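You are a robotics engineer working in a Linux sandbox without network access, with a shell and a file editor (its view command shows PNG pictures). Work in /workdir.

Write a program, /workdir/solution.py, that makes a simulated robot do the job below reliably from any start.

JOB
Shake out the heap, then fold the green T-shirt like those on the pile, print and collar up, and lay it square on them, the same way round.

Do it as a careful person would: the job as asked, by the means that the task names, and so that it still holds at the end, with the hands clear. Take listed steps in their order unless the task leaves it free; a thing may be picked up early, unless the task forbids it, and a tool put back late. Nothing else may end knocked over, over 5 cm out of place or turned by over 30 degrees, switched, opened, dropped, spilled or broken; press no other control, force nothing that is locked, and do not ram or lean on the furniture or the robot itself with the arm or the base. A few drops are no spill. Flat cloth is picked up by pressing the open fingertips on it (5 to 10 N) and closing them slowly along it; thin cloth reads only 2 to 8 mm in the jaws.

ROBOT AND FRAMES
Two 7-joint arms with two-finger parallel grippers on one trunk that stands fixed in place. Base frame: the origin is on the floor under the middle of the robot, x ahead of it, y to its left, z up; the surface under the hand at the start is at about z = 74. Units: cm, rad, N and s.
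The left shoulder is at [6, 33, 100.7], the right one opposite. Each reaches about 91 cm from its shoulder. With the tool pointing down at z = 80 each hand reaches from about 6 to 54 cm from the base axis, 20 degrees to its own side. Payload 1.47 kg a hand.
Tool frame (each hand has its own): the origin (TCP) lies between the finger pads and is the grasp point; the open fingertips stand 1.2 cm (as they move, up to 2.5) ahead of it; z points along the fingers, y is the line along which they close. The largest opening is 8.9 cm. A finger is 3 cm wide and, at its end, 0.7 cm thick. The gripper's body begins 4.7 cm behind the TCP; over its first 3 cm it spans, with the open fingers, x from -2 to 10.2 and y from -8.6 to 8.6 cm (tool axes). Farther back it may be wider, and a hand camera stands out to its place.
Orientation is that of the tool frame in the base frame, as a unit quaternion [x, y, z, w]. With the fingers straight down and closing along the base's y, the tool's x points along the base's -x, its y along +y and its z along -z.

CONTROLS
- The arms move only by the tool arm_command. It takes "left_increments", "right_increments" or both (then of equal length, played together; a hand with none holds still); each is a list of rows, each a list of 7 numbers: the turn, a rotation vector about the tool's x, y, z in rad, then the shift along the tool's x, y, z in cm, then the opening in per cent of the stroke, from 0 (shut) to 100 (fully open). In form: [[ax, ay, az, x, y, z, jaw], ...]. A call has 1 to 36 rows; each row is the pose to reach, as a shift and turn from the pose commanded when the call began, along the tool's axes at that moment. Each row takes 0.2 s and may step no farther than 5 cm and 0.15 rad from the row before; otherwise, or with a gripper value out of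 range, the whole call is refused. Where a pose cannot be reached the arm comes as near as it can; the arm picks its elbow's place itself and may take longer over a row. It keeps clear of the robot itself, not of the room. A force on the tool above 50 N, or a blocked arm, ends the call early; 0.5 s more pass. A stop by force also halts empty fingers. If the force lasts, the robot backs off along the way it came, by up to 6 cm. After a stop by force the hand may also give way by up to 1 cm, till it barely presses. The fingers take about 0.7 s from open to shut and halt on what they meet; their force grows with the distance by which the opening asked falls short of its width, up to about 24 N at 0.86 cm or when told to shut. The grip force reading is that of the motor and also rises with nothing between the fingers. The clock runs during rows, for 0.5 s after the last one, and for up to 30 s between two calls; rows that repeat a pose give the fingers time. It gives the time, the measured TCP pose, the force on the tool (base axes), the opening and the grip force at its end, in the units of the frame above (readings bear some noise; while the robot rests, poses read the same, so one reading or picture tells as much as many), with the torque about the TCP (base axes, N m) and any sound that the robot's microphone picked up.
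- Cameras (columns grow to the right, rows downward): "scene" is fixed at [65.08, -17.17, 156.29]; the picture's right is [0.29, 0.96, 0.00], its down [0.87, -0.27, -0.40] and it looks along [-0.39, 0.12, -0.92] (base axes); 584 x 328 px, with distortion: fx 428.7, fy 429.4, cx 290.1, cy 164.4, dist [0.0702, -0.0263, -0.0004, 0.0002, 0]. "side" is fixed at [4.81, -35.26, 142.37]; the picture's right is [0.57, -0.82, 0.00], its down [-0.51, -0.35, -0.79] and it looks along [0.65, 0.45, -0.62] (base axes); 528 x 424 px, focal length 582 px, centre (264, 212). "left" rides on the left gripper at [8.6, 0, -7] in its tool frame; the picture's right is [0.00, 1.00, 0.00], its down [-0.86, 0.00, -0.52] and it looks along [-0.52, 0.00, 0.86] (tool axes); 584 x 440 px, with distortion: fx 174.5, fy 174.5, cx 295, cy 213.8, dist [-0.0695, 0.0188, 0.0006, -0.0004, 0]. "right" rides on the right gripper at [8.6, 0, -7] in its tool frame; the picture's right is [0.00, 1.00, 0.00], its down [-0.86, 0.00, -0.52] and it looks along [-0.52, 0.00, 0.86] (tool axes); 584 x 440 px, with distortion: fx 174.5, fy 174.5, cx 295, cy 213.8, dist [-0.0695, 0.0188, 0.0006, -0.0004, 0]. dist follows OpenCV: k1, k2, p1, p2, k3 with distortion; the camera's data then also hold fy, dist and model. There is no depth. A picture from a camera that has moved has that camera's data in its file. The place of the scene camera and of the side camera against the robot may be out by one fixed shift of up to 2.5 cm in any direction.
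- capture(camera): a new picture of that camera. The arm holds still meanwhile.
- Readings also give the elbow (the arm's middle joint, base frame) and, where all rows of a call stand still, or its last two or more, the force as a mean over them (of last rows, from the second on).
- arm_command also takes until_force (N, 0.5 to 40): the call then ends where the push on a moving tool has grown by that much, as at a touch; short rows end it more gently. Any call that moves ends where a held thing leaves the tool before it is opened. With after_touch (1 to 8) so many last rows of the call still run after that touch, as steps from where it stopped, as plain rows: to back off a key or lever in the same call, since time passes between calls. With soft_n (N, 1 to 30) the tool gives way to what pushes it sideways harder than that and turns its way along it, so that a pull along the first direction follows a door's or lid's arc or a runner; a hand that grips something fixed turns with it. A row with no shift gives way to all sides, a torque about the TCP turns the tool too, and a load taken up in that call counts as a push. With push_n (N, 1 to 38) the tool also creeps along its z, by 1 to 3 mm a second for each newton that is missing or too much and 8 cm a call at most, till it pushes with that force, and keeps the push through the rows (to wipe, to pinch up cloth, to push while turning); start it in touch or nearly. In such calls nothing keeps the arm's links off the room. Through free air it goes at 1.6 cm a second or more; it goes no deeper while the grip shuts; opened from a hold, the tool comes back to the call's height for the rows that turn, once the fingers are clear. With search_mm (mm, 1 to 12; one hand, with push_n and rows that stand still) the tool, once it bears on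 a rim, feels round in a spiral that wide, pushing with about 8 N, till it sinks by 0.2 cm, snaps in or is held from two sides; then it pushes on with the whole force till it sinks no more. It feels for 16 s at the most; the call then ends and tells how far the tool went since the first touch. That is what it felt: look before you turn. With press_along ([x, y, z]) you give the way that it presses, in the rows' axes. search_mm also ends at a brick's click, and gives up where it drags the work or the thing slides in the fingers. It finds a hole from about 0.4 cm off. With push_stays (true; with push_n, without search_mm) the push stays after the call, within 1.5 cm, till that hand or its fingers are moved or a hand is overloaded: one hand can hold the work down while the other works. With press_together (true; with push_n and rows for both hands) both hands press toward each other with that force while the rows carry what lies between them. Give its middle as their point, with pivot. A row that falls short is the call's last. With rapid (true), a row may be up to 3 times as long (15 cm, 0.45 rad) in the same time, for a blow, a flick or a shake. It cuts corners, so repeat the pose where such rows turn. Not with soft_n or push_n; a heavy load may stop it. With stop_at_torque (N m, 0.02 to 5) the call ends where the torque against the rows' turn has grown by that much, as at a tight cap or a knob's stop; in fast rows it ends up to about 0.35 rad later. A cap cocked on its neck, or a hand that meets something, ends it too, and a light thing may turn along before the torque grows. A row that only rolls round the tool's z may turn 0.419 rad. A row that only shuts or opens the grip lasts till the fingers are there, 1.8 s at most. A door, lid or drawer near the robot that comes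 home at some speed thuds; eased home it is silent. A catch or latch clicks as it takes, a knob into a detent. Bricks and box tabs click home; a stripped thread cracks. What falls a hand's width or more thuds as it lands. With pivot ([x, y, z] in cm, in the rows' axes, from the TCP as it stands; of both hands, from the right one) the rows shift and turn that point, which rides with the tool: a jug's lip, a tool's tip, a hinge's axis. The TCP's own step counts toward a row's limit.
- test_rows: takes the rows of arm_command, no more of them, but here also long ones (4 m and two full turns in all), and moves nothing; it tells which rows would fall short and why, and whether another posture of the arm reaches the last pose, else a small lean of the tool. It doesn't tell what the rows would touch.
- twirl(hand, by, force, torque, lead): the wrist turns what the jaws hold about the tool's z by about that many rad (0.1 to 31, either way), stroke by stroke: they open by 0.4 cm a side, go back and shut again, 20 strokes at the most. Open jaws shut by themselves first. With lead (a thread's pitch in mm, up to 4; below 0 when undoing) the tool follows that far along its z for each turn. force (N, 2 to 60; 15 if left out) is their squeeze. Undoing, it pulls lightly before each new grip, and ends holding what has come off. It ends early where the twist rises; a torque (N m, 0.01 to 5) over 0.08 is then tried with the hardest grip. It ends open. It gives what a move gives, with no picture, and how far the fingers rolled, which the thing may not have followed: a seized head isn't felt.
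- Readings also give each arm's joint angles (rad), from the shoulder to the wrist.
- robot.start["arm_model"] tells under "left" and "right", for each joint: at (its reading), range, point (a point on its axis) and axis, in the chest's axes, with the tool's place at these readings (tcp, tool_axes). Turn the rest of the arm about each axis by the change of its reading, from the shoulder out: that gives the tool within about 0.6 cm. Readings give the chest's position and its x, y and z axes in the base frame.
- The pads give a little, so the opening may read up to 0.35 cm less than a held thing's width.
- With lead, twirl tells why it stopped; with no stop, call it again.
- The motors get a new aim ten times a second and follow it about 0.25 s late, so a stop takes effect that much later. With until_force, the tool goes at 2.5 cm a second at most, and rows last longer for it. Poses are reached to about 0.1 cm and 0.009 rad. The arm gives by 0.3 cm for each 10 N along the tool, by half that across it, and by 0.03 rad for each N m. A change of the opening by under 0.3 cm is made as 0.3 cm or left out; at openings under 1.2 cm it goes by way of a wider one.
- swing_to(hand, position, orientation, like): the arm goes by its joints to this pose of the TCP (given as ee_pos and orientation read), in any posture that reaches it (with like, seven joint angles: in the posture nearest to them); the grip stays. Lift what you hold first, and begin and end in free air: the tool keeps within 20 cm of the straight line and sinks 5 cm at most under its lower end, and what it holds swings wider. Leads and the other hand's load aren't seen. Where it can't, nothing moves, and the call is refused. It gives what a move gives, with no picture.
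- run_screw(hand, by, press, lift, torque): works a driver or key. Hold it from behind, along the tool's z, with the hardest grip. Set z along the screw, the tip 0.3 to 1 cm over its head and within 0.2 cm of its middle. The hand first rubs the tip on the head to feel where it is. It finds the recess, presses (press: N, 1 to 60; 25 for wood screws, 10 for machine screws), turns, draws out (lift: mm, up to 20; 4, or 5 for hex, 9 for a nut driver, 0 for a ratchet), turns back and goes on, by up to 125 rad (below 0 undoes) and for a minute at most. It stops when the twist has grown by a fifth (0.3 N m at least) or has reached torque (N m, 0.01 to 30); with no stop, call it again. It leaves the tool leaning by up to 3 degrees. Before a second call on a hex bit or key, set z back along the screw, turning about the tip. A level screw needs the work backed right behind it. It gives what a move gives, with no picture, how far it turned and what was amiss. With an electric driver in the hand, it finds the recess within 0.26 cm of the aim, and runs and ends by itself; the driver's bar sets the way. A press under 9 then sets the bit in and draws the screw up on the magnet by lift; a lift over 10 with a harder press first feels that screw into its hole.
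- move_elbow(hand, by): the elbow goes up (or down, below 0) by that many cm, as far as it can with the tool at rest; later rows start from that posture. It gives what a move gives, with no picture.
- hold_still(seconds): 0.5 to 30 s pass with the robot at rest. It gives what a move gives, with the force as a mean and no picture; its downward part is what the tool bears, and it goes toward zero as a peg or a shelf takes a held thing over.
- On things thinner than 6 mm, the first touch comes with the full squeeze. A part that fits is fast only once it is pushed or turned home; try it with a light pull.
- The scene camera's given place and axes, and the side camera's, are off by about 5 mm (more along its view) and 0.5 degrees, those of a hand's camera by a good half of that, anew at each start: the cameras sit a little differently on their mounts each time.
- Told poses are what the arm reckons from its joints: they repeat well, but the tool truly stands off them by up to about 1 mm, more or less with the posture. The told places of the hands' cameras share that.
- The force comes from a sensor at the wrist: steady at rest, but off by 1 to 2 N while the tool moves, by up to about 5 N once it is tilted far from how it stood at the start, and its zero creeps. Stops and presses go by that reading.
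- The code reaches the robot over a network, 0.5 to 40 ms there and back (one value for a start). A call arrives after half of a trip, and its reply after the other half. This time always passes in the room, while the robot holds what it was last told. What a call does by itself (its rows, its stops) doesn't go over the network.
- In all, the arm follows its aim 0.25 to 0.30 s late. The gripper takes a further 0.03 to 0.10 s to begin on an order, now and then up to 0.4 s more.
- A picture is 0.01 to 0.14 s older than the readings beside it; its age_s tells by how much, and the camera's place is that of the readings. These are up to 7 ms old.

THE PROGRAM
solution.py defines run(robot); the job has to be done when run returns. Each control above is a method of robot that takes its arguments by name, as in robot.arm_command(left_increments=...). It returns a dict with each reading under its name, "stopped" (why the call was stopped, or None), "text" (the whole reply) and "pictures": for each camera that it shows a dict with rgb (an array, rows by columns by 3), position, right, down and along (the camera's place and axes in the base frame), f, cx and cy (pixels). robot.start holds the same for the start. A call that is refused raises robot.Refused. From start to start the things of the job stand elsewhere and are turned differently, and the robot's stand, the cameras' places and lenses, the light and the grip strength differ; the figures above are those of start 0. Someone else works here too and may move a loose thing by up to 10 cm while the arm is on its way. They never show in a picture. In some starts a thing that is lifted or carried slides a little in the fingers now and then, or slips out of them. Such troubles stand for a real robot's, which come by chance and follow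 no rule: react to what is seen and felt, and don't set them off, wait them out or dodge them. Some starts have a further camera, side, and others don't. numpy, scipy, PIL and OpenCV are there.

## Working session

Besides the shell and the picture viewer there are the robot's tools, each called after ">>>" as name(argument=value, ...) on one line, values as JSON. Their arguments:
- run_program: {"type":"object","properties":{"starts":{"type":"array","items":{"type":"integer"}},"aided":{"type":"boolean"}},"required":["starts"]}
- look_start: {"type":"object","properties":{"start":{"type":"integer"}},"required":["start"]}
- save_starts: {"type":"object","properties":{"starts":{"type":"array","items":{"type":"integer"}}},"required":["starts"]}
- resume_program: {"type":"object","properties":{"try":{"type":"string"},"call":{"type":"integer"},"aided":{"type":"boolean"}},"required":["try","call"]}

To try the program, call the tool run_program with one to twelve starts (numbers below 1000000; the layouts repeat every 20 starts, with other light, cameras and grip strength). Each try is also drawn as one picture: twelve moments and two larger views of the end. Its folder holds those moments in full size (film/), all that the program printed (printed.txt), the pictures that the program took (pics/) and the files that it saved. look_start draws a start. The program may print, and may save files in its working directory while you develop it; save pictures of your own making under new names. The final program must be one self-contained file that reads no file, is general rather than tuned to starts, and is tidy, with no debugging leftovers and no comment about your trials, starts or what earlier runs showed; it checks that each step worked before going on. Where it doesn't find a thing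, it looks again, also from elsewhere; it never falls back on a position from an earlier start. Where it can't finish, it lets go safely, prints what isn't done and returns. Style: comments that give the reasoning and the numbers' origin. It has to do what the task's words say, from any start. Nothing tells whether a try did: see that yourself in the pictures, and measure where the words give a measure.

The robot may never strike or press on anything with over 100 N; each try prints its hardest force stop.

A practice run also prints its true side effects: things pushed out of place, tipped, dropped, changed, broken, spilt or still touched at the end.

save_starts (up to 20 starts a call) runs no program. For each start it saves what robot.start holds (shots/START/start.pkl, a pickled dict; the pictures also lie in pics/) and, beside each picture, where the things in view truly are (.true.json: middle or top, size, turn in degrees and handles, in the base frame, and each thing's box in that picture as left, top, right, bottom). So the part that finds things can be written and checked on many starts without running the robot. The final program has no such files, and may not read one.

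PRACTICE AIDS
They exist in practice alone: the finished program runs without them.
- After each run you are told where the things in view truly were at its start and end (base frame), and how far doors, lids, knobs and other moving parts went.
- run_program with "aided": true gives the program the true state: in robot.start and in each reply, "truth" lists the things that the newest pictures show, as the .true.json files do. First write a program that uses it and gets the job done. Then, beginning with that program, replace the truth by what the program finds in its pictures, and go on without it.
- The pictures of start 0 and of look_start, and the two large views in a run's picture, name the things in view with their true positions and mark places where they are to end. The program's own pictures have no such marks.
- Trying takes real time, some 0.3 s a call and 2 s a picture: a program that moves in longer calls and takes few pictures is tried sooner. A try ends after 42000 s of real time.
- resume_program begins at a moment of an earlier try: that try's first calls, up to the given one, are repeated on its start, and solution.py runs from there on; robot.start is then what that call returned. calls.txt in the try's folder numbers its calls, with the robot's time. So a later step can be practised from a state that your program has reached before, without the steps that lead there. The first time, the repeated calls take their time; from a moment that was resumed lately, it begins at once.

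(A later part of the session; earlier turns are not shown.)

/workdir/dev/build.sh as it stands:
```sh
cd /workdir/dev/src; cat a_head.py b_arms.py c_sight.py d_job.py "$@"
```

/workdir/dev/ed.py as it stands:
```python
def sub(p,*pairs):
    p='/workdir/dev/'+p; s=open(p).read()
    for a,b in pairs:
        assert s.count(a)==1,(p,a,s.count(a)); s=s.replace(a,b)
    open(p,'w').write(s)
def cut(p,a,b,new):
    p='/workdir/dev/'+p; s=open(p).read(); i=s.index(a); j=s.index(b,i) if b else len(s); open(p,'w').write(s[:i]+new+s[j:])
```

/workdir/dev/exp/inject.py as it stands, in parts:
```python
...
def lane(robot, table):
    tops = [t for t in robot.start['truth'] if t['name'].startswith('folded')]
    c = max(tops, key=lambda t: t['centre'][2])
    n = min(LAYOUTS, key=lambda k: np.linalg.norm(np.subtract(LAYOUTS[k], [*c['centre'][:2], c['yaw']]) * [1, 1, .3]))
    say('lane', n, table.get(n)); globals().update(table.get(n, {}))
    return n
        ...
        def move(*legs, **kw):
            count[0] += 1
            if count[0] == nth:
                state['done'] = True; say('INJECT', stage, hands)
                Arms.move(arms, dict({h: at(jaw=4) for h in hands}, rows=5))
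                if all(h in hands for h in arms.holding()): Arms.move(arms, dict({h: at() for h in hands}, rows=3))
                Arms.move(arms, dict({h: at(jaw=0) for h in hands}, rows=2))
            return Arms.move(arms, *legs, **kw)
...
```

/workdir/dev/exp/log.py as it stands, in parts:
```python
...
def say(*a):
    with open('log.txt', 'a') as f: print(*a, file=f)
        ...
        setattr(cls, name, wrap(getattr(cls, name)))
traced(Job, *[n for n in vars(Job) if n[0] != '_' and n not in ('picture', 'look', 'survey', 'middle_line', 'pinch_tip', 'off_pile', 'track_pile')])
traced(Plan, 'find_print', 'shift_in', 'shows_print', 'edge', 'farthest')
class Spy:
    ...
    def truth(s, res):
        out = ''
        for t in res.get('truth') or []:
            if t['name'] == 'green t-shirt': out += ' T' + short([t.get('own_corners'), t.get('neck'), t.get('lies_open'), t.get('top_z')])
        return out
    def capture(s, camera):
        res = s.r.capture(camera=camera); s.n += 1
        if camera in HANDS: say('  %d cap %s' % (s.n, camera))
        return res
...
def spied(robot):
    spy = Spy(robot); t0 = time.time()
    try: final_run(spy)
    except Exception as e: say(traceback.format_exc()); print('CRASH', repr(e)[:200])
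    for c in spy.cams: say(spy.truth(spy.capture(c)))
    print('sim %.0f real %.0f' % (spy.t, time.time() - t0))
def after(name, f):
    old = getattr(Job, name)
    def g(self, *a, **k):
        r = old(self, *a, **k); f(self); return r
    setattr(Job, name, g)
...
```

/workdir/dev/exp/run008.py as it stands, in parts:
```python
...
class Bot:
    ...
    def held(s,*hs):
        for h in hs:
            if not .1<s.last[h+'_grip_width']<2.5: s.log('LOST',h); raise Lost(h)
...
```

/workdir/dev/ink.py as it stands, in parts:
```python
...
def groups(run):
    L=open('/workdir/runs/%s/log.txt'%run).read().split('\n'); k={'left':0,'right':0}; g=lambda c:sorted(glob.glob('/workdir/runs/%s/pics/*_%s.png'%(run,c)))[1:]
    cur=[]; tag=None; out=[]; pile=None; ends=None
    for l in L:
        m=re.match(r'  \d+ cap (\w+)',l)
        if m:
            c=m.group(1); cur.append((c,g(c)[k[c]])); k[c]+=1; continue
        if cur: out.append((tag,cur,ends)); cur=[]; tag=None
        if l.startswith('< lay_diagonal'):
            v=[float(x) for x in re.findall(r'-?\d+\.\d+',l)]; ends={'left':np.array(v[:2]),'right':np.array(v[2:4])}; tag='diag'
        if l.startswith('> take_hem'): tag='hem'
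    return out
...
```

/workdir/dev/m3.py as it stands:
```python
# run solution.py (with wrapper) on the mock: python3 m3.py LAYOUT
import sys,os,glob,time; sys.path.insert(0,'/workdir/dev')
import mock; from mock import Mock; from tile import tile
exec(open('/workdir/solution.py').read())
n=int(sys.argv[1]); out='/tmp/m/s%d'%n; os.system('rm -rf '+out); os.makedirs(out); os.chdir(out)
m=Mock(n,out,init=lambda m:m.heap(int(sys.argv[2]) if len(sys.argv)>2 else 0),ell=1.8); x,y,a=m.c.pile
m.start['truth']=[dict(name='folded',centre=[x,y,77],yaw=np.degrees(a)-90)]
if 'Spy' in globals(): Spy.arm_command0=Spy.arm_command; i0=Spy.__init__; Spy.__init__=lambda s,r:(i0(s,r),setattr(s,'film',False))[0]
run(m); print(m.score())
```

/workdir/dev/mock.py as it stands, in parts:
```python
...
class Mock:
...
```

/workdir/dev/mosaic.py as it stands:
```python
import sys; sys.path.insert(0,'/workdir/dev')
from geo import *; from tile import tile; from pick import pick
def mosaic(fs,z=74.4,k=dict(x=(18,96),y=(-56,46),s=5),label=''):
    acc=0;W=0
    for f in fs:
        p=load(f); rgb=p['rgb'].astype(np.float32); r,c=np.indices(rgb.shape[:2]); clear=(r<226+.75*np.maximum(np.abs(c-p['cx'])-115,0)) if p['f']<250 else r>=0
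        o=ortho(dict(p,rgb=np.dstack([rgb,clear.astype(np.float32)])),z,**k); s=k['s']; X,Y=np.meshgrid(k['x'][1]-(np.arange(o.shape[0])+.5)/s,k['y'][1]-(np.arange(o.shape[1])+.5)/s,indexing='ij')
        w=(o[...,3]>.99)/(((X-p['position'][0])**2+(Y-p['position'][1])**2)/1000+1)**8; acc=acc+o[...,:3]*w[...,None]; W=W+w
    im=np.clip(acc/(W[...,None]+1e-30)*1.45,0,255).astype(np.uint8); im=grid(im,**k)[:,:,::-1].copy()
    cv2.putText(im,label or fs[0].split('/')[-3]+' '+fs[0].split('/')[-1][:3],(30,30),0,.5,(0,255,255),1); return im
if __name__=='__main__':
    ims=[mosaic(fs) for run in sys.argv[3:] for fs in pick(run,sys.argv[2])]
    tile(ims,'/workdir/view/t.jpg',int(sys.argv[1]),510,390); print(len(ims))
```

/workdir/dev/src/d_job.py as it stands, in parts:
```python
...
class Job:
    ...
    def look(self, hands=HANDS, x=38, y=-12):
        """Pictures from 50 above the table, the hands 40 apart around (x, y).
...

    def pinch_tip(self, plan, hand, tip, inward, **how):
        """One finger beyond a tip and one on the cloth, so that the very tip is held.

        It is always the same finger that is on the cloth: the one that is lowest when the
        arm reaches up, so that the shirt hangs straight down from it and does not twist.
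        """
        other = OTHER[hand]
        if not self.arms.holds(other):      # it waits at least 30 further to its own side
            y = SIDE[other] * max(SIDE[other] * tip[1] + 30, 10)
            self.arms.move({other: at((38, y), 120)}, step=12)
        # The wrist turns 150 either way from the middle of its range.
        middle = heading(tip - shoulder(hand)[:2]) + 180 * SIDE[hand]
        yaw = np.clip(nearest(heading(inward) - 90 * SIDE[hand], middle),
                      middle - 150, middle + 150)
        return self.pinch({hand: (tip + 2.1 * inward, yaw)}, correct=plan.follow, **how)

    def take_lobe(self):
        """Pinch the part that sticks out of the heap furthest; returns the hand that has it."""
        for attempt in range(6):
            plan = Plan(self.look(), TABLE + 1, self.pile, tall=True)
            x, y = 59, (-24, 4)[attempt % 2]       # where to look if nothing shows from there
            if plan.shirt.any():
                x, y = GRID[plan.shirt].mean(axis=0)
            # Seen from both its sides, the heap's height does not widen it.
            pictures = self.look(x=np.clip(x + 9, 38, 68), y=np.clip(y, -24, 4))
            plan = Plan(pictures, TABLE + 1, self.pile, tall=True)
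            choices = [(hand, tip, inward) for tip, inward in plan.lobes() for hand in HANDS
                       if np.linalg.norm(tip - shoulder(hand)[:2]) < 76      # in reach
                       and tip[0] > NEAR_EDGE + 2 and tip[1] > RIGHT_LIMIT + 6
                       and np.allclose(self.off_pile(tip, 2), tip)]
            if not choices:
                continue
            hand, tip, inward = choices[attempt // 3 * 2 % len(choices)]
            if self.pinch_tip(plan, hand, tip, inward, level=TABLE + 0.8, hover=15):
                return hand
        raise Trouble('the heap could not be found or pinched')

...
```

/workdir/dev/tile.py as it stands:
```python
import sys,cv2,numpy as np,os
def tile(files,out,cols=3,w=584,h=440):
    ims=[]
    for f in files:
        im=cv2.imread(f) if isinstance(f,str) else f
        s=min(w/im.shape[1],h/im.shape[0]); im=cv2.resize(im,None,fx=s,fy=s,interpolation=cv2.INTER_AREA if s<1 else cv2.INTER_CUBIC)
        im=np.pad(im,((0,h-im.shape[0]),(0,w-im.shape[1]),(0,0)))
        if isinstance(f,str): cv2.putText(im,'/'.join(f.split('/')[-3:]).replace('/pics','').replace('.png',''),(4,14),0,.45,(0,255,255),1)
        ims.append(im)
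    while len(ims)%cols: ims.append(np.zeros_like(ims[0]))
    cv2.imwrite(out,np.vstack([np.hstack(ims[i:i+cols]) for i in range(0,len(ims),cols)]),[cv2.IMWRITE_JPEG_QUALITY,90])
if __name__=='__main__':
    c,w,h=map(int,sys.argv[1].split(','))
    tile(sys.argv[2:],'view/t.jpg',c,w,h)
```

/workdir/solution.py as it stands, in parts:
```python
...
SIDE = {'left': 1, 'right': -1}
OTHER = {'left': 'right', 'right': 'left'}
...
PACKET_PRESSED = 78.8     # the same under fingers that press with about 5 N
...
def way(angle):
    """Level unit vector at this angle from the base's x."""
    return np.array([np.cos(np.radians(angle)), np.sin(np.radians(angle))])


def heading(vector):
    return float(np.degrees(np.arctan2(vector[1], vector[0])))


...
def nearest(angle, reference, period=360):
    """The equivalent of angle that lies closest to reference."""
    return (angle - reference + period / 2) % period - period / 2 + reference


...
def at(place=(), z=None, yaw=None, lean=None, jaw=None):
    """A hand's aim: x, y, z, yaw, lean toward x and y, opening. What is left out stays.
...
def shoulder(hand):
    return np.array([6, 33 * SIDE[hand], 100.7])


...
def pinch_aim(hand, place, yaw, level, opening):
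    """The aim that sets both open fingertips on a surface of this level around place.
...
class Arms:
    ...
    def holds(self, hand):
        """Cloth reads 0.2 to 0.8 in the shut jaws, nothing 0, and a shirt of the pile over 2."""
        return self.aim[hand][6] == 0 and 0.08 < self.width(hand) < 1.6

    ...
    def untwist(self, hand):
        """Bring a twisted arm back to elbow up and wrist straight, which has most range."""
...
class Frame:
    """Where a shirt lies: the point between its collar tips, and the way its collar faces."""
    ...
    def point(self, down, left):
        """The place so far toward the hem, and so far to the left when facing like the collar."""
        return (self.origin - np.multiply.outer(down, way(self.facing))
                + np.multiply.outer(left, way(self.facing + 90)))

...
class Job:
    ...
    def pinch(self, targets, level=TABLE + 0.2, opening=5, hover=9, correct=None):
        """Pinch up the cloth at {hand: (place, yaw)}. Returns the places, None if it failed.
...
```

View /workdir/view/t.jpg

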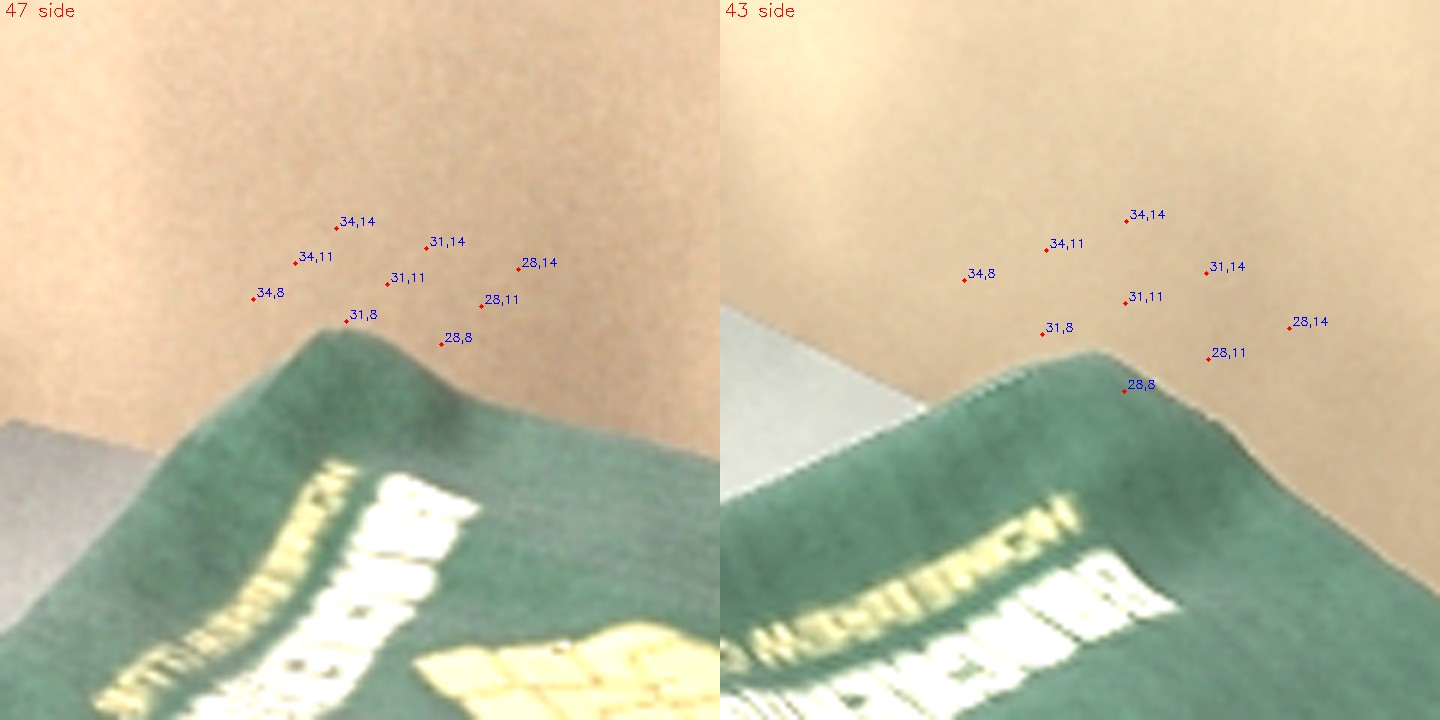

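```bash
cd /workdir/dev; cat >> exp/inject.py <<'EOF'
class Enough(Exception): pass
def stop_after(name):
    def f(job): raise Enough(name)
    after(name, f)
def cap(limit):
    old = Spy.arm_command
    def g(s, **k):
        if s.t > limit: raise Enough('time')
        return old(s, **k)
    Spy.arm_command = g
EOF
cat > exp/r14.py <<'EOF'
def old_pinch(self, plan, hand, tip, inward, **how):
    Job.pinch_tip = new_pinch
    self.arms.move({OTHER[hand]: at((38, -max(-tip[1] + 30, 10)), 120)}, step=12)
    yaw = nearest(heading(inward) - 90, 105 * SIDE[hand], 180)
    return self.pinch({hand: (tip + 2.1 * inward, yaw)}, correct=plan.follow, **how)
new_pinch = Job.pinch_tip
def run(robot):
    n = lane(robot, {})
    if n in (3, 7): Job.pinch_tip = old_pinch
    stop_after('take_sleeves'); cap(150)
    spied(robot)
EOF
sed -i "s/'off_pile', 'track_pile')/'off_pile', 'track_pile', 'read_diagonal')/; s/'shift_in', 'shows_print', 'edge', 'farthest')/'shift_in', 'edge')/" exp/log.py
python3 - <<'EOF'
from ed import sub
sub('ink.py',("        if l.startswith('< lay_diagonal'):","        if l.startswith('< lay_diagonal'):"))
EOF
bash build.sh ../exp/log.py ../exp/inject.py ../exp/r14.py > ../solution.py; timeout 300 python3 m3.py 5 2>&1 | tail -3 | cut -c1-200; grep -h "^[<>] \|TROU\|Error" /tmp/m/s5/log.txt | cut -c1-90 | head -30
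```

```text
   grip (105.2, 'right', 'air', 15, [-18.8, 62.1], 6.7)
   grip (117.6, 'left', 'air', 27, [20.6, 11.4], 8.4)
   grip (138.4, 'left', 'table', 19, [-21.0, 15.5], 8.7)
> attempt [] {first:True}
> find_pile [] 
< find_print F(67.1 28.0 1.6) match 0.90
> take_lobe [] 
< find_print F(67.1 28.0 1.6) match 0.90
< find_print None match 0.00
> pinch [{left:[[46.9 -26.0] -26.7]}] {correct:<bound method Plan.follow of <__main__.Plan
< shift_in [0.50 -0.25] 
< pinch {left:[47.4 -26.2]} 
< take_lobe left 
> take_sleeves [left] {at_corner:True}
> lay_diagonal [left True] 
> take_lowest [left] 
< take_lowest 66.2 
> take_lowest [right] 
< take_lowest 69.3 
< lay_diagonal {left:[68.7 28.7] right:[80.2 -36.6]} 
> take_trailing [{left:[68.7 28.7] right:[80.2 -36.6]}] 
< find_print F(67.1 27.5 0.4) match 0.90
< find_print F(67.1 27.6 0.4) match 0.90
> pinch [{right:[[44.1 -25.0] -215.0]}] {correct:<bound method Plan.follow of <__main__.Pl
< shift_in [0.25 0.00] 
< pinch {right:[44.4 -25.0]} 
< take_trailing right 
> lay_diagonal [right True] 
> take_lowest [right] 
< take_lowest 70.8 
< lay_diagonal {left:[68.6 29.5] right:[80.4 -37.3]} 
> take_trailing [{left:[68.6 29.5] right:[80.4 -37.3]}] 
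< find_print F(67.1 27.6 0.4) match 0.90
```

>>> run_program(starts=[43,47,62,65,68,77], aided=true)

```text
start 43: the program ran to its end; ended at 125 s after 164 calls; force stops 0; side effects: club tee is still touched; picture: runs/014_start43/film.png
truly, at the start (base frame, cm): green t-shirt middle [53.0, -3.2, 78.4], its own corners (two of the hem, then the upper outer ends) [[43.6, -4.0, 74.4], [54.0, -1.4, 74.2], [45.0, -15.8, 75.2], [46.1, 2.7, 74.1]], the middle of its top edge [63.9, -6.4, 74.5], 12% lying open; folded green t-shirt middle [53.6, 26.8, 76.9], turned -101.0 degrees; folded green t-shirt middle [55.1, 27.0, 74.9], turned -103.0 degrees
truly, at the end (base frame, cm): green t-shirt middle [62.1, -1.5, 75.9], its own corners (two of the hem, then the upper outer ends) [[81.4, -37.7, 74.2], [57.7, -10.2, 74.2], [70.4, 26.4, 81.3], [47.1, -21.5, 74.3]], the middle of its top edge [39.1, 12.2, 75.0], 57% lying open; folded green t-shirt middle [53.6, 26.8, 76.9], turned -101.0 degrees; tasting glass middle [42.5, -56.6, 78.3], turned -90.0 degrees; green capped bottle middle [32.0, -56.6, 82.8], turned -90.0 degrees; tasting tray middle [44.5, -65.0, 75.1], turned -90.0 degrees; tasting glass middle [42.5, -65.0, 78.3], turned -90.0 degrees
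CRASH Enough('take_sleeves')
sim 124 real 3976

start 47: the program ran to its end; ended at 42 s after 63 calls; force stops 0; side effects: club tee is still touched; picture: runs/014_start47/film.png
truly, at the start (base frame, cm): green t-shirt middle [53.0, -3.2, 78.4], its own corners (two of the hem, then the upper outer ends) [[43.6, -4.0, 74.4], [54.0, -1.4, 74.2], [45.0, -15.8, 75.2], [46.1, 2.7, 74.1]], the middle of its top edge [63.9, -6.4, 74.5], 12% lying open; folded green t-shirt middle [50.3, 31.0, 76.9], turned -91.0 degrees; folded green t-shirt middle [52.0, 31.2, 74.9], turned -94.0 degrees
truly, at the end (base frame, cm): green t-shirt middle [59.9, -2.6, 75.6], its own corners (two of the hem, then the upper outer ends) [[83.9, -38.1, 74.4], [51.6, -11.2, 74.2], [67.8, 31.5, 80.1], [44.8, -21.9, 74.1]], the middle of its top edge [40.3, 13.4, 75.7], 58% lying open; folded green t-shirt middle [50.3, 31.0, 76.9], turned -91.0 degrees; folded green t-shirt middle [52.0, 31.2, 74.9], turned -94.0 degrees; tasting glass middle [42.5, -56.6, 78.3], turned -90.0 degrees; green capped bottle middle [32.0, -56.6, 82.8], turned -90.0 degrees; tasting glass middle [42.5, -65.0, 78.3], turned -90.0 degrees; tasting tray middle [44.5, -65.0, 75.1], turned -90.0 degrees; yellow capped bottle middle [32.0, -65.0, 82.8], turned -90.0 degrees
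CRASH Enough('take_sleeves')
sim 42 real 1523

start 62: the program ran to its end; ended at 43 s after 63 calls; force stops 0; side effects: club tee is still touched; picture: runs/014_start62/film.png
truly, at the start (base frame, cm): green t-shirt middle [53.0, -3.2, 78.4], its own corners (two of the hem, then the upper outer ends) [[43.6, -4.1, 74.4], [54.0, -1.4, 74.2], [44.9, -15.8, 75.2], [46.1, 2.7, 74.1]], the middle of its top edge [63.9, -6.4, 74.5], 12% lying open; folded green t-shirt middle [51.8, 29.1, 76.9], turned -97.0 degrees; folded green t-shirt middle [53.4, 28.9, 74.9], turned -99.0 degrees; tasting glass middle [42.5, -56.6, 78.3], turned -90.0 degrees; green capped bottle middle [32.0, -56.6, 82.8], turned -90.0 degrees; tasting glass middle [42.5, -65.0, 78.3], turned -90.0 degrees; tasting tray middle [44.5, -65.0, 75.1], turned -90.0 degrees; bar towel middle [76.2, -60.8, 76.2], its own corners [[70.6, -64.6, 74.1], [73.9, -71.9, 74.4], [72.4, -67.8, 74.1], [66.6, -50.7, 74.1]], 23% lying open
truly, at the end (base frame, cm): green t-shirt middle [64.8, -2.0, 75.8], its own corners (two of the hem, then the upper outer ends) [[82.0, -39.5, 74.8], [57.9, -14.3, 74.2], [69.2, 29.1, 81.6], [43.7, -21.3, 75.2]], the middle of its top edge [45.9, 13.8, 76.7], 54% lying open; folded green t-shirt middle [51.8, 29.1, 76.9], turned -97.0 degrees; folded green t-shirt middle [53.4, 28.9, 74.9], turned -99.0 degrees; tasting glass middle [42.5, -56.6, 78.3], turned -90.0 degrees; green capped bottle middle [32.0, -56.6, 82.8], turned -90.0 degrees; tasting glass middle [42.5, -65.0, 78.3], turned -90.0 degrees; tasting tray middle [44.5, -65.0, 75.1], turned -90.0 degrees
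CRASH Enough('take_sleeves')
sim 43 real 1488

start 65: the program ran to its end; ended at 42 s after 63 calls; force stops 0; side effects: club tee is still touched; picture: runs/014_start65/film.png
truly, at the start (base frame, cm): green t-shirt middle [53.0, -3.2, 78.4], its own corners (two of the hem, then the upper outer ends) [[43.6, -4.0, 74.4], [54.0, -1.4, 74.2], [45.0, -15.8, 75.2], [46.1, 2.7, 74.1]], the middle of its top edge [63.9, -6.4, 74.5], 12% lying open; folded green t-shirt middle [50.2, 27.5, 76.9], turned -89.0 degrees; folded green t-shirt middle [52.0, 28.0, 74.9], turned -91.0 degrees; green capped bottle middle [32.0, -56.6, 82.8], turned -90.0 degrees; tasting glass middle [42.5, -56.6, 78.3], turned -90.0 degrees
truly, at the end (base frame, cm): green t-shirt middle [63.3, -2.6, 75.7], its own corners (two of the hem, then the upper outer ends) [[81.1, -41.6, 74.2], [57.4, -15.4, 74.2], [68.5, 29.7, 81.6], [43.4, -21.6, 74.1]], the middle of its top edge [43.9, 13.2, 77.7], 56% lying open; folded green t-shirt middle [50.2, 27.5, 76.9], turned -89.0 degrees; folded green t-shirt middle [52.0, 28.0, 74.9], turned -91.0 degrees; tasting glass middle [42.5, -56.6, 78.3], turned -90.0 degrees; green capped bottle middle [32.0, -56.6, 82.8], turned -90.0 degrees; tasting glass middle [42.5, -65.0, 78.3], turned -90.0 degrees; tasting tray middle [44.5, -65.0, 75.1], turned -90.0 degrees; yellow capped bottle middle [32.0, -65.0, 82.8], turned -90.0 degrees
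CRASH Enough('take_sleeves')
sim 42 real 1370

start 68: the program ran to its end; ended at 42 s after 63 calls; force stops 0; side effects: club tee is still touched; picture: runs/014_start68/film.png
truly, at the start (base frame, cm): green t-shirt middle [53.0, -3.2, 78.4], its own corners (two of the hem, then the upper outer ends) [[43.6, -4.0, 74.4], [54.0, -1.4, 74.2], [45.0, -15.8, 75.2], [46.1, 2.7, 74.1]], the middle of its top edge [63.9, -6.4, 74.5], 12% lying open; folded green t-shirt middle [45.5, 24.8, 76.9], turned -78.0 degrees; folded green t-shirt middle [46.8, 26.1, 74.9], turned -80.0 degrees
truly, at the end (base frame, cm): green t-shirt middle [63.5, -1.3, 75.6], its own corners (two of the hem, then the upper outer ends) [[80.9, -39.7, 74.2], [56.8, -13.9, 74.2], [69.6, 28.9, 81.6], [42.8, -19.8, 74.1]], the middle of its top edge [44.8, 14.2, 78.2], 55% lying open; folded green t-shirt middle [45.5, 24.8, 76.9], turned -78.0 degrees; folded green t-shirt middle [46.8, 26.1, 74.9], turned -80.0 degrees; tasting glass middle [42.5, -56.6, 78.3], turned -90.0 degrees; green capped bottle middle [32.0, -56.6, 82.8], turned -90.0 degrees; tasting glass middle [42.5, -65.0, 78.3], turned -90.0 degrees; tasting tray middle [44.5, -65.0, 75.1], turned -90.0 degrees
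CRASH Enough('take_sleeves')
sim 42 real 1388

start 77: the program ran to its end; ended at 42 s after 63 calls; force stops 0; side effects: club tee is still touched; picture: runs/014_start77/film.png
truly, at the start (base frame, cm): green t-shirt middle [53.0, -3.2, 78.4], its own corners (two of the hem, then the upper outer ends) [[43.6, -4.0, 74.4], [54.0, -1.4, 74.2], [45.0, -15.8, 75.2], [46.1, 2.7, 74.1]], the middle of its top edge [63.9, -6.4, 74.5], 12% lying open; folded green t-shirt middle [46.6, 29.1, 76.9], turned -85.0 degrees; folded green t-shirt middle [48.1, 30.0, 74.9], turned -88.0 degrees
truly, at the end (base frame, cm): green t-shirt middle [64.6, -2.4, 75.5], its own corners (two of the hem, then the upper outer ends) [[80.5, -40.5, 74.2], [60.2, -14.5, 74.2], [68.4, 29.6, 81.6], [43.9, -21.9, 74.1]], the middle of its top edge [45.8, 13.2, 76.6], 53% lying open; folded green t-shirt middle [46.6, 29.1, 76.9], turned -85.0 degrees; folded green t-shirt middle [48.1, 30.0, 74.9], turned -88.0 degrees; tasting glass middle [42.5, -56.6, 78.3], turned -90.0 degrees; green capped bottle middle [32.0, -56.6, 82.8], turned -90.0 degrees; tasting tray middle [44.5, -65.0, 75.1], turned -90.0 degrees; tasting glass middle [42.5, -65.0, 78.3], turned -90.0 degrees; yellow capped bottle middle [32.0, -65.0, 82.8], turned -90.0 degrees
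CRASH Enough('take_sleeves')
sim 42 real 1359
```

```bash
cd /workdir/dev; python3 hang.py 014_start{43,47,62,65,68,77} | sed 's/start//'; grep -hE "^(> pinch|< take_lowest|< take_trailing|TROU)" ../runs/014_start43/log.txt | cut -c1-50; grep -h "!!\| q\[" ../runs/014_start{62,65}/log.txt | cut -c1-170 | head; python3 ink.py 014_start{43,47,62,65,68,77} > /dev/null && echo ok
```

```text
43 lobe  l sL sleeve  269/ 6 hem  180/ 9 neck  179/ 9 | drop s 30 h 32 n 23 BAD
43 trail r hL sleeve   94/ 9 hem  140/17 neck  132/19 | drop s 45 h 33 n 34 
43 trail l sL sleeve  252/13 hem   17/ 6 neck  237/15 | drop s 45 h 30 n 36 
47 lobe  l sL sleeve  268/ 8 hem  228/10 neck  182/ 9 | drop s 45 h 32 n 32 
62 lobe  l sL sleeve  318/11 hem  344/ 9 neck  243/ 8 | drop s 42 h 29 n 30 
65 lobe  l sL sleeve   12/11 hem   23/10 neck  273/ 6 | drop s 45 h 30 n 32 
68 lobe  l sL sleeve  336/11 hem    3/10 neck  235/ 6 | drop s 44 h 30 n 31 
77 lobe  l sL sleeve  320/13 hem  323/12 neck  239/ 7 | drop s 43 h 30 n 31 
> pinch [{left:[[47.4 -15.3] 141.1]}] {correct:<bo
< take_lowest 71.1 
> pinch [{right:[[52.7 -11.8] -260.0]}] {correct:<
< take_trailing right 
< take_lowest 77.0 
> pinch [{left:[[43.3 -26.1] -29.3]}] {correct:<bo
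< take_trailing left 
< take_lowest 71.3 
> pinch [{right:[[48.2 -22.2] -215.0]}] {correct:<
< take_trailing right 
  7 go 3 t5.2 dt1.5 real4 l[62.8 15.3 120.2] F[0 0 2] w8.88 r[62.9 -25.0 120.0] F[-1 0 1] w8.88 q[0.73 0.51 -1.05 0.92 0.48 1.7 -2.6]
  52 go 9 t39.7 dt2.6 real98 r[44.7 -22.2 85.5] F[0 0 0] w5.00 q[-1.26 -0.62 1.48 2.4 0.78 0.98 0.30]
  56 go 3 t41.1 dt1.4 real51 r[44.3 -22.1 77.2] F[0 0 0] w5.00 q[-1.5 -0.63 1.9 2.4 0.96 0.76 0.21]
  59 go 7 push t43.2 dt2.1 real129 r[44.6 -22.0 76.8] F[1 1 8] w0.47 q[-1.5 -0.63 1.9 2.4 0.98 0.75 0.19]
  7 go 3 t5.0 dt2.7 real6 l[62.8 15.3 120.2] F[0 0 0] w8.89 r[62.8 -24.6 120.0] F[0 0 0] w8.89 q[0.75 0.50 -1.05 0.93 0.47 1.7 -2.6]
  52 go 9 t39.1 dt3.2 real112 r[44.0 -21.8 85.6] F[0 0 0] w5.02 q[-1.23 -0.73 1.44 2.4 0.86 1.04 0.25]
  56 go 3 t40.4 dt1.3 real47 r[43.7 -22.0 77.2] F[0 0 1] w5.02 q[-1.45 -0.73 1.8 2.4 1.06 0.84 0.15]
  59 go 7 push t42.4 dt2.0 real78 r[43.9 -22.0 76.9] F[1 2 9] w0.61 q[-1.47 -0.72 1.8 2.4 1.07 0.83 0.14]
ok
```

```bash
cd /workdir/dev; python3 - <<'EOF'
from ed import sub,cut
cut('src/d_job.py','    def pinch_tip(self','    def take_lobe(self','''    def pinch_tip(self, plan, hand, tip, inward, **how):
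        """One finger beyond a tip and one on the cloth, so that the very tip is held."""
        arms, other = self.arms, OTHER[hand]
        yaw = heading(inward) - 90 * SIDE[hand]
        if arms.holds(other):
            yaw = nearest(yaw, 105 * SIDE[hand], 180)      # either finger will do
        else:
            # The shirt will hang from this hand. With this yaw the finger on the cloth is
            # the lower one when the arm reaches up, so the shirt hangs without a twist.
            # The wrist turns 150 either way from the middle of its range.
            middle = heading(tip - shoulder(hand)[:2]) + 180 * SIDE[hand]
            yaw = np.clip(nearest(yaw, middle), middle - 150, middle + 150)
            aside = SIDE[other] * max(SIDE[other] * tip[1] + 30, 10)
            arms.move({other: at((38, aside), 120)}, {hand: at(tip, 106, yaw, (0, 0))}, step=12)
            arms.untwist(hand)
        return self.pinch({hand: (tip + 2.1 * inward, yaw)}, correct=plan.follow, **how)

''')
EOF
cat > exp/r15.py <<'EOF'
def pat_flat(self):
    say('PAT0', self.robot.truth(self.robot.capture('scene'))[-10:])
    for down, left, opening, turn in PATS:
        place, yaw = self.pile.point(down, left), self.pile.facing + turn
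        above, pressed = ({'left': pinch_aim('left', place, yaw, PACKET_PRESSED + height, opening)} for height in (5, 0))
        self.arms.move(above, dict(pressed, step=3), dict(pressed, rows=2)); force = self.arms.last['left_ft_force'][2]
        self.arms.move(above)
        say('PAT', down, left, opening, turn, 'F%.0f' % force, self.robot.truth(self.robot.capture('scene'))[-10:])
def run(robot):
    rest = [(31.5, -11, 3, 90), (11, -10.5, 7, 90), (11, 10.5, 7, 90)]
    a = dict(PATS=[(31.5, 11.5, 3, 90), (27, 11.5, 3, 90), (31.5, 7, 3, 90)] + rest + [(31.5, 11.5, 3, 90)])
    b = dict(PATS=[(32, 11.5, 1.3, 90), (29, 11.5, 1.3, 90), (32, 8, 1.3, 90)] + rest + [(32, 12.5, 1.3, 90)])
    c = dict(PATS=[(32, 10, 4, 180), (28.5, 10, 4, 180), (32, 4, 4, 180)] + rest + [(31.5, 11.5, 3, 90)])
    lane(robot, {13: a, 19: a, 4: b, 3: b, 7: c, 10: c})
    Job.pat_flat = pat_flat; after('pat_flat', side_look); cap(230)
    spied(robot)
EOF
bash build.sh ../exp/log.py ../exp/inject.py ../exp/r15.py > ../solution.py; cat > /tmp/ti.py <<'EOF'
import sys,os; sys.path.insert(0,'/workdir/dev')
import mock; from mock import Mock
exec(open('/workdir/solution.py').read())
os.makedirs('/tmp/m/k',exist_ok=True); os.chdir('/tmp/m/k'); open('log.txt','w')
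for n in (7,10):
    m=Mock(n,'/tmp/m/k',init=lambda m:None,pics=False); m.kine=True; m.note=lambda *a:m.warn.append('%d:'%m.calls+' '.join(map(str,a))); m.capture=lambda camera:{}; s=Spy(m); s.film=False; j=Job(s); x,y,a=m.c.pile; j.pile=Frame(*([x,y]+way(np.degrees(a))*17.1),np.degrees(a))
    j.picture=lambda h:None; j.track_pile=lambda p:None; j.pinch=lambda *a,**k:None
    class P: follow=None
    for h,t,i in (('left',(46.5,-17),55),('left',(61,6),240),('right',(50,-12),10),('left',(43,-26),55),('right',(37,5),325)):
        j.look(); j.pinch_tip(P,h,np.array(t),way(i))
    PATS=[(32, 10, 4, 180), (28.5, 10, 4, 180), (32, 4, 4, 180),(31.5, -11, 3, 90)]; j.look(); pat_flat(j); print(m.warn)
EOF
python3 /tmp/ti.py | cut -c1-600
```

```text
['2:near right j5/j7 limit 0.1', '3:near right j5/j7 limit 0.2', '8:near right j5/j7 limit -0.1', '9:near right j5/j7 limit -0.0', '10:near left j5/j7 limit 0.0', '11:near left j5/j7 limit 0.1']
['2:near right j5/j7 limit 0.1', '3:near right j5/j7 limit 0.2', '8:near right j5/j7 limit -0.1', '9:near right j5/j7 limit -0.0', '10:near left j5/j7 limit 0.0', '11:near left j5/j7 limit 0.1']
```

```bash
cd /workdir/dev; python3 - <<'EOF'
from ed import sub
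sub('src/d_job.py',('''            arms.move({other: at((38, aside), 120)}, {hand: at(tip, 106, yaw, (0, 0))}, step=12)
''','''            arms.move({other: at((38, aside), 120, 90 * SIDE[other]),
                       hand: at(tip, 106, yaw, (0, 0))}, step=12)
'''))
EOF
bash build.sh ../exp/log.py ../exp/inject.py ../exp/r15.py > ../solution.py; python3 /tmp/ti.py | cut -c1-600
```

```text
[]
[]
```

>>> run_program(starts=[73,79,64,63,67,70], aided=true)

```text
start 73: the program ran to its end; ended at 151 s after 207 calls; force stops 0; side effects: none; picture: runs/015_start73/film.png
truly, at the start (base frame, cm): green t-shirt middle [54.6, -7.7, 78.4], its own corners (two of the hem, then the upper outer ends) [[64.0, -6.9, 74.4], [53.6, -9.6, 74.2], [62.7, 4.8, 75.2], [61.5, -13.7, 74.1]], the middle of its top edge [43.7, -4.6, 74.5], 12% lying open; folded green t-shirt middle [52.5, 24.3, 76.9], turned -95.0 degrees; folded green t-shirt middle [54.2, 24.0, 74.9], turned -97.0 degrees; green capped bottle middle [32.0, -56.6, 82.8], turned -90.0 degrees; tasting glass middle [42.5, -56.6, 78.3], turned -90.0 degrees; yellow capped bottle middle [32.0, -65.0, 82.8], turned -90.0 degrees; tasting glass middle [42.5, -65.0, 78.3], turned -90.0 degrees; tasting tray middle [44.5, -65.0, 75.1], turned -90.0 degrees
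truly, at the end (base frame, cm): green t-shirt middle [50.3, 25.6, 79.1], its own corners (two of the hem, then the upper outer ends) [[62.6, 25.1, 78.1], [61.4, 18.7, 78.9], [56.8, 29.9, 79.8], [53.2, 23.4, 78.9]], the middle of its top edge [68.9, 24.8, 78.1], 29% lying open; green capped bottle middle [32.0, -56.6, 82.8], turned -90.0 degrees; tasting glass middle [42.5, -56.6, 78.3], turned -90.0 degrees; folded green t-shirt middle [52.5, 24.3, 76.9], turned -95.0 degrees; folded green t-shirt middle [54.2, 24.0, 74.9], turned -97.0 degrees; yellow capped bottle middle [32.0, -65.0, 82.8], turned -90.0 degrees; tasting glass middle [42.5, -65.0, 78.3], turned -90.0 degrees
The shirt is folded and lies on the pile.
sim 151 real 6978

start 79: the program ran to its end; ended at 151 s after 207 calls; force stops 0; side effects: none; picture: runs/015_start79/film.png
truly, at the start (base frame, cm): green t-shirt middle [53.0, -3.2, 78.4], its own corners (two of the hem, then the upper outer ends) [[43.6, -4.0, 74.4], [54.0, -1.4, 74.2], [45.0, -15.8, 75.2], [46.1, 2.7, 74.1]], the middle of its top edge [63.9, -6.4, 74.5], 12% lying open; folded green t-shirt middle [52.9, 27.7, 76.9], turned -102.0 degrees; folded green t-shirt middle [54.5, 28.1, 74.9], turned -105.0 degrees
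truly, at the end (base frame, cm): green t-shirt middle [51.3, 29.4, 79.1], its own corners (two of the hem, then the upper outer ends) [[64.2, 27.6, 78.2], [64.0, 22.2, 78.3], [58.3, 32.4, 79.7], [53.9, 25.0, 78.3]], the middle of its top edge [68.9, 26.0, 78.1], 29% lying open; green capped bottle middle [32.0, -56.6, 82.8], turned -90.0 degrees; tasting glass middle [42.5, -56.6, 78.3], turned -90.0 degrees; folded green t-shirt middle [52.9, 27.7, 76.9], turned -102.0 degrees; folded green t-shirt middle [54.5, 28.1, 74.9], turned -105.0 degrees; yellow capped bottle middle [32.0, -65.0, 82.8], turned -90.0 degrees; tasting glass middle [42.5, -65.0, 78.3], turned -90.0 degrees
The shirt is folded and lies on the pile.
sim 151 real 5326

start 64: the program ran to its end; ended at 153 s after 209 calls; force stops 0; side effects: none; picture: runs/015_start64/film.png
truly, at the start (base frame, cm): green t-shirt middle [54.6, -7.7, 78.4], its own corners (two of the hem, then the upper outer ends) [[64.0, -6.9, 74.4], [53.6, -9.6, 74.2], [62.7, 4.8, 75.2], [61.5, -13.7, 74.1]], the middle of its top edge [43.7, -4.6, 74.5], 12% lying open; folded green t-shirt middle [47.5, 26.4, 76.9], turned -101.0 degrees; folded green t-shirt middle [49.0, 26.6, 74.9], turned -103.0 degrees; green capped bottle middle [32.0, -56.6, 82.8], turned -90.0 degrees; tasting glass middle [42.5, -56.6, 78.3], turned -90.0 degrees
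truly, at the end (base frame, cm): green t-shirt middle [45.4, 27.1, 78.9], its own corners (two of the hem, then the upper outer ends) [[57.0, 25.9, 78.1], [55.5, 18.7, 78.9], [52.9, 30.5, 79.2], [47.8, 23.0, 78.8]], the middle of its top edge [64.0, 23.2, 78.1], 30% lying open; green capped bottle middle [32.0, -56.6, 82.8], turned -90.0 degrees; tasting glass middle [42.5, -56.6, 78.3], turned -90.0 degrees; folded green t-shirt middle [47.5, 26.4, 76.9], turned -101.0 degrees; folded green t-shirt middle [49.0, 26.6, 74.9], turned -103.0 degrees; yellow capped bottle middle [32.0, -65.0, 82.8], turned -90.0 degrees; tasting glass middle [42.5, -65.0, 78.3], turned -90.0 degrees
The shirt is folded and lies on the pile.
sim 153 real 5225

start 63: the program ran to its end; ended at 153 s after 207 calls; force stops 0; side effects: none; picture: runs/015_start63/film.png
truly, at the start (base frame, cm): green t-shirt middle [53.0, -3.2, 78.4], its own corners (two of the hem, then the upper outer ends) [[43.6, -4.0, 74.4], [54.0, -1.4, 74.2], [45.0, -15.8, 75.2], [46.1, 2.7, 74.1]], the middle of its top edge [63.9, -6.4, 74.5], 12% lying open; folded green t-shirt middle [53.6, 26.8, 76.9], turned -101.0 degrees; folded green t-shirt middle [55.1, 27.0, 74.9], turned -103.0 degrees
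truly, at the end (base frame, cm): green t-shirt middle [52.2, 28.2, 79.0], its own corners (two of the hem, then the upper outer ends) [[65.5, 27.6, 78.1], [62.0, 19.1, 79.1], [59.7, 31.7, 78.8], [57.1, 23.0, 78.0]], the middle of its top edge [70.4, 24.1, 78.1], 29% lying open; green capped bottle middle [32.0, -56.6, 82.8], turned -90.0 degrees; tasting glass middle [42.5, -56.6, 78.3], turned -90.0 degrees; folded green t-shirt middle [53.6, 26.8, 76.9], turned -101.0 degrees; folded green t-shirt middle [55.1, 27.0, 74.9], turned -103.0 degrees; yellow capped bottle middle [32.0, -65.0, 82.8], turned -90.0 degrees; tasting glass middle [42.5, -65.0, 78.3], turned -90.0 degrees
The shirt is folded and lies on the pile.
sim 153 real 5578

start 67: the program ran to its end; ended at 154 s after 207 calls; force stops 0; side effects: none; picture: runs/015_start67/film.png
truly, at the start (base frame, cm): green t-shirt middle [53.0, -3.2, 78.4], its own corners (two of the hem, then the upper outer ends) [[43.6, -4.0, 74.4], [54.0, -1.4, 74.2], [45.0, -15.8, 75.2], [46.1, 2.7, 74.1]], the middle of its top edge [63.9, -6.4, 74.5], 12% lying open; folded green t-shirt middle [50.3, 31.0, 76.9], turned -91.0 degrees; folded green t-shirt middle [52.0, 31.2, 74.9], turned -94.0 degrees; green capped bottle middle [32.0, -56.6, 82.8], turned -90.0 degrees; tasting glass middle [42.5, -56.6, 78.3], turned -90.0 degrees
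truly, at the end (base frame, cm): green t-shirt middle [49.1, 31.5, 79.0], its own corners (two of the hem, then the upper outer ends) [[62.5, 32.8, 78.1], [61.9, 23.7, 79.0], [55.8, 36.4, 78.9], [53.4, 27.5, 78.3]], the middle of its top edge [67.5, 30.5, 78.1], 29% lying open; green capped bottle middle [32.0, -56.6, 82.8], turned -90.0 degrees; tasting glass middle [42.5, -56.6, 78.3], turned -90.0 degrees; folded green t-shirt middle [50.3, 31.0, 76.9], turned -91.0 degrees; folded green t-shirt middle [52.0, 31.2, 74.9], turned -94.0 degrees; yellow capped bottle middle [32.0, -65.0, 82.8], turned -90.0 degrees; tasting glass middle [42.5, -65.0, 78.3], turned -90.0 degrees
The shirt is folded and lies on the pile.
sim 153 real 5492

start 70: the program ran to its end; ended at 152 s after 210 calls; force stops 0; side effects: none; picture: runs/015_start70/film.png
truly, at the start (base frame, cm): green t-shirt middle [54.6, -7.7, 78.4], its own corners (two of the hem, then the upper outer ends) [[64.0, -6.9, 74.4], [53.6, -9.6, 74.2], [62.7, 4.8, 75.2], [61.5, -13.7, 74.1]], the middle of its top edge [43.7, -4.6, 74.5], 12% lying open; folded green t-shirt middle [48.3, 27.7, 76.9], turned -96.0 degrees; folded green t-shirt middle [49.9, 27.5, 74.9], turned -99.0 degrees
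truly, at the end (base frame, cm): green t-shirt middle [47.0, 28.1, 79.0], its own corners (two of the hem, then the upper outer ends) [[62.0, 30.1, 78.2], [56.2, 19.9, 79.2], [53.3, 32.2, 79.7], [50.2, 23.7, 78.8]], the middle of its top edge [64.7, 26.2, 78.1], 29% lying open; green capped bottle middle [32.0, -56.6, 82.8], turned -90.0 degrees; tasting glass middle [42.5, -56.6, 78.3], turned -90.0 degrees; folded green t-shirt middle [48.3, 27.7, 76.9], turned -96.0 degrees; folded green t-shirt middle [49.9, 27.5, 74.9], turned -99.0 degrees; yellow capped bottle middle [32.0, -65.0, 82.8], turned -90.0 degrees; tasting glass middle [42.5, -65.0, 78.3], turned -90.0 degrees
The shirt is folded and lies on the pile.
sim 152 real 5444
```

```bash
cd /workdir/dev; for r in 73 79 64 63 67 70; do echo -n "$r: "; grep "^PAT" ../runs/015_start$r/log.txt | awk '{if($1=="PAT0") printf "%s ", $NF; else printf "| %s,%s o%s %s %s", $2,$3,$4,$6,$NF}' | tr -d ']'; echo; done; python3 hang.py 015_start{73,79,64,63,67,70} | sed 's/start//'; grep -h "!!\|swing" ../runs/015_start*/log.txt | cut -c1-120 | head; python3 last.py 015_start{73,79,64,63,67,70}
```

```text
73: 82.5 | 31.5,11.5 o3 F5 81.7| 27,11.5 o3 F3 81.7| 31.5,7 o3 F5 81.6| 31.5,-11 o3 F2 81.6| 11,-10.5 o7 F3 81.6| 11,10.5 o7 F4 81.6| 31.5,11.5 o3 F4 81.6
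79: 83.3 | 31.5,11.5 o3 F7 81.7| 27,11.5 o3 F4 81.7| 31.5,7 o3 F4 81.7| 31.5,-11 o3 F2 81.7| 11,-10.5 o7 F4 81.7| 11,10.5 o7 F3 81.6| 31.5,11.5 o3 F6 81.6
64: 83.1 | 32,11.5 o1.3 F6 81.4| 29,11.5 o1.3 F5 81.4| 32,8 o1.3 F5 81.3| 31.5,-11 o3 F3 81.3| 11,-10.5 o7 F4 81.3| 11,10.5 o7 F2 81.3| 32,12.5 o1.3 F7 81.1
63: 83.6 | 32,11.5 o1.3 F7 81.5| 29,11.5 o1.3 F5 81.5| 32,8 o1.3 F7 81.5| 31.5,-11 o3 F2 81.5| 11,-10.5 o7 F3 81.0| 11,10.5 o7 F2 81.0| 32,12.5 o1.3 F4 81.0
67: 82.5 | 32,10 o4 F5 81.3| 28.5,10 o4 F4 81.3| 32,4 o4 F2 81.5| 31.5,-11 o3 F2 81.4| 11,-10.5 o7 F3 81.4| 11,10.5 o7 F3 81.4| 31.5,11.5 o3 F5 81.0
70: 82.9 | 32,10 o4 F5 81.3| 28.5,10 o4 F3 81.3| 32,4 o4 F2 81.4| 31.5,-11 o3 F2 81.4| 11,-10.5 o7 F3 81.4| 11,10.5 o7 F3 81.3| 31.5,11.5 o3 F3 81.1
73 lobe  l sL sleeve    0/12 hem    3/12 neck  285/ 9 | drop s 44 h 30 n 31 
79 lobe  l sL sleeve  352/10 hem    6/10 neck  254/ 6 | drop s 46 h 31 n 32 
64 lobe  l sL sleeve   14/12 hem   10/11 neck  305/10 | drop s 44 h 30 n 31 
63 lobe  l sL sleeve  351/12 hem  350/11 neck  270/ 6 | drop s 45 h 30 n 31 
67 lobe  l sL sleeve  353/11 hem  358/10 neck  257/ 6 | drop s 45 h 30 n 32 
70 lobe  l sL sleeve   19/11 hem   12/11 neck  291/ 7 | drop s 44 h 29 n 31 
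  8 swing right [0.08 0.35 0.10 0.95 -0.06 1.7 -2.4]
  8 swing right [0.07 0.35 0.07 0.96 -0.05 1.6 -2.4]
  12 swing left [0.45 0.50 0.01 1.10 -0.00 1.5 -0.04]
  120 swing left [0.66 -0.25 0.04 1.7 -0.08 1.6 -2.3]
  8 swing right [0.08 0.35 0.12 0.95 -0.07 1.7 -2.4]
  8 swing right [0.08 0.35 0.10 0.95 -0.06 1.6 -2.4]
  8 swing right [0.07 0.35 0.08 0.96 -0.05 1.6 -2.4]
  8 swing right [0.07 0.34 0.12 0.96 -0.07 1.7 -2.4]
015_start73 print down-0.5 left-0.3 turn+1.7 top -0.3 | fold +0.7 +0.6 +1.4 max+1.7 | L +0.0 -0.3 -0.9 max+0.3 | R +0.7 +0.5 +0.5 max+0.7
015_start79 print down-0.5 left-0.6 turn+1.0 top 0.0 | fold +0.7 +0.4 +0.7 max+0.8 | L -0.2 -0.2 -0.2 max+0.2 | R +1.3 +0.7 +0.6 max+1.3
015_start64 print down-0.9 left-0.8 turn+0.6 top -0.4 | fold +0.4 +0.4 +0.9 max+1.0 | L +0.1 +0.5 +0.8 max+0.8 | R +0.9 +0.5 +0.5 max+1.2
015_start63 print down-1.4 left-0.3 turn-0.3 top -1.3 | fold -0.6 -0.6 +0.0 max+0.0 | L +0.7 +0.7 +0.1 max+0.7 | R +0.7 +0.3 +0.2 max+0.7
015_start67 print down-1.5 left+0.3 turn-0.8 top -0.9 | fold -0.3 -0.5 -0.4 max-0.3 | L +0.6 +0.7 +0.8 max+1.0 | R +0.4 -0.4 -0.3 max+0.6
015_start70 print down-0.5 left-0.4 turn+0.6 top 0.0 | fold +0.5 -0.0 -0.0 max+0.6 | L +0.0 +0.0 +0.1 max+0.4 | R +1.0 +0.5 +0.5 max+1.1
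```

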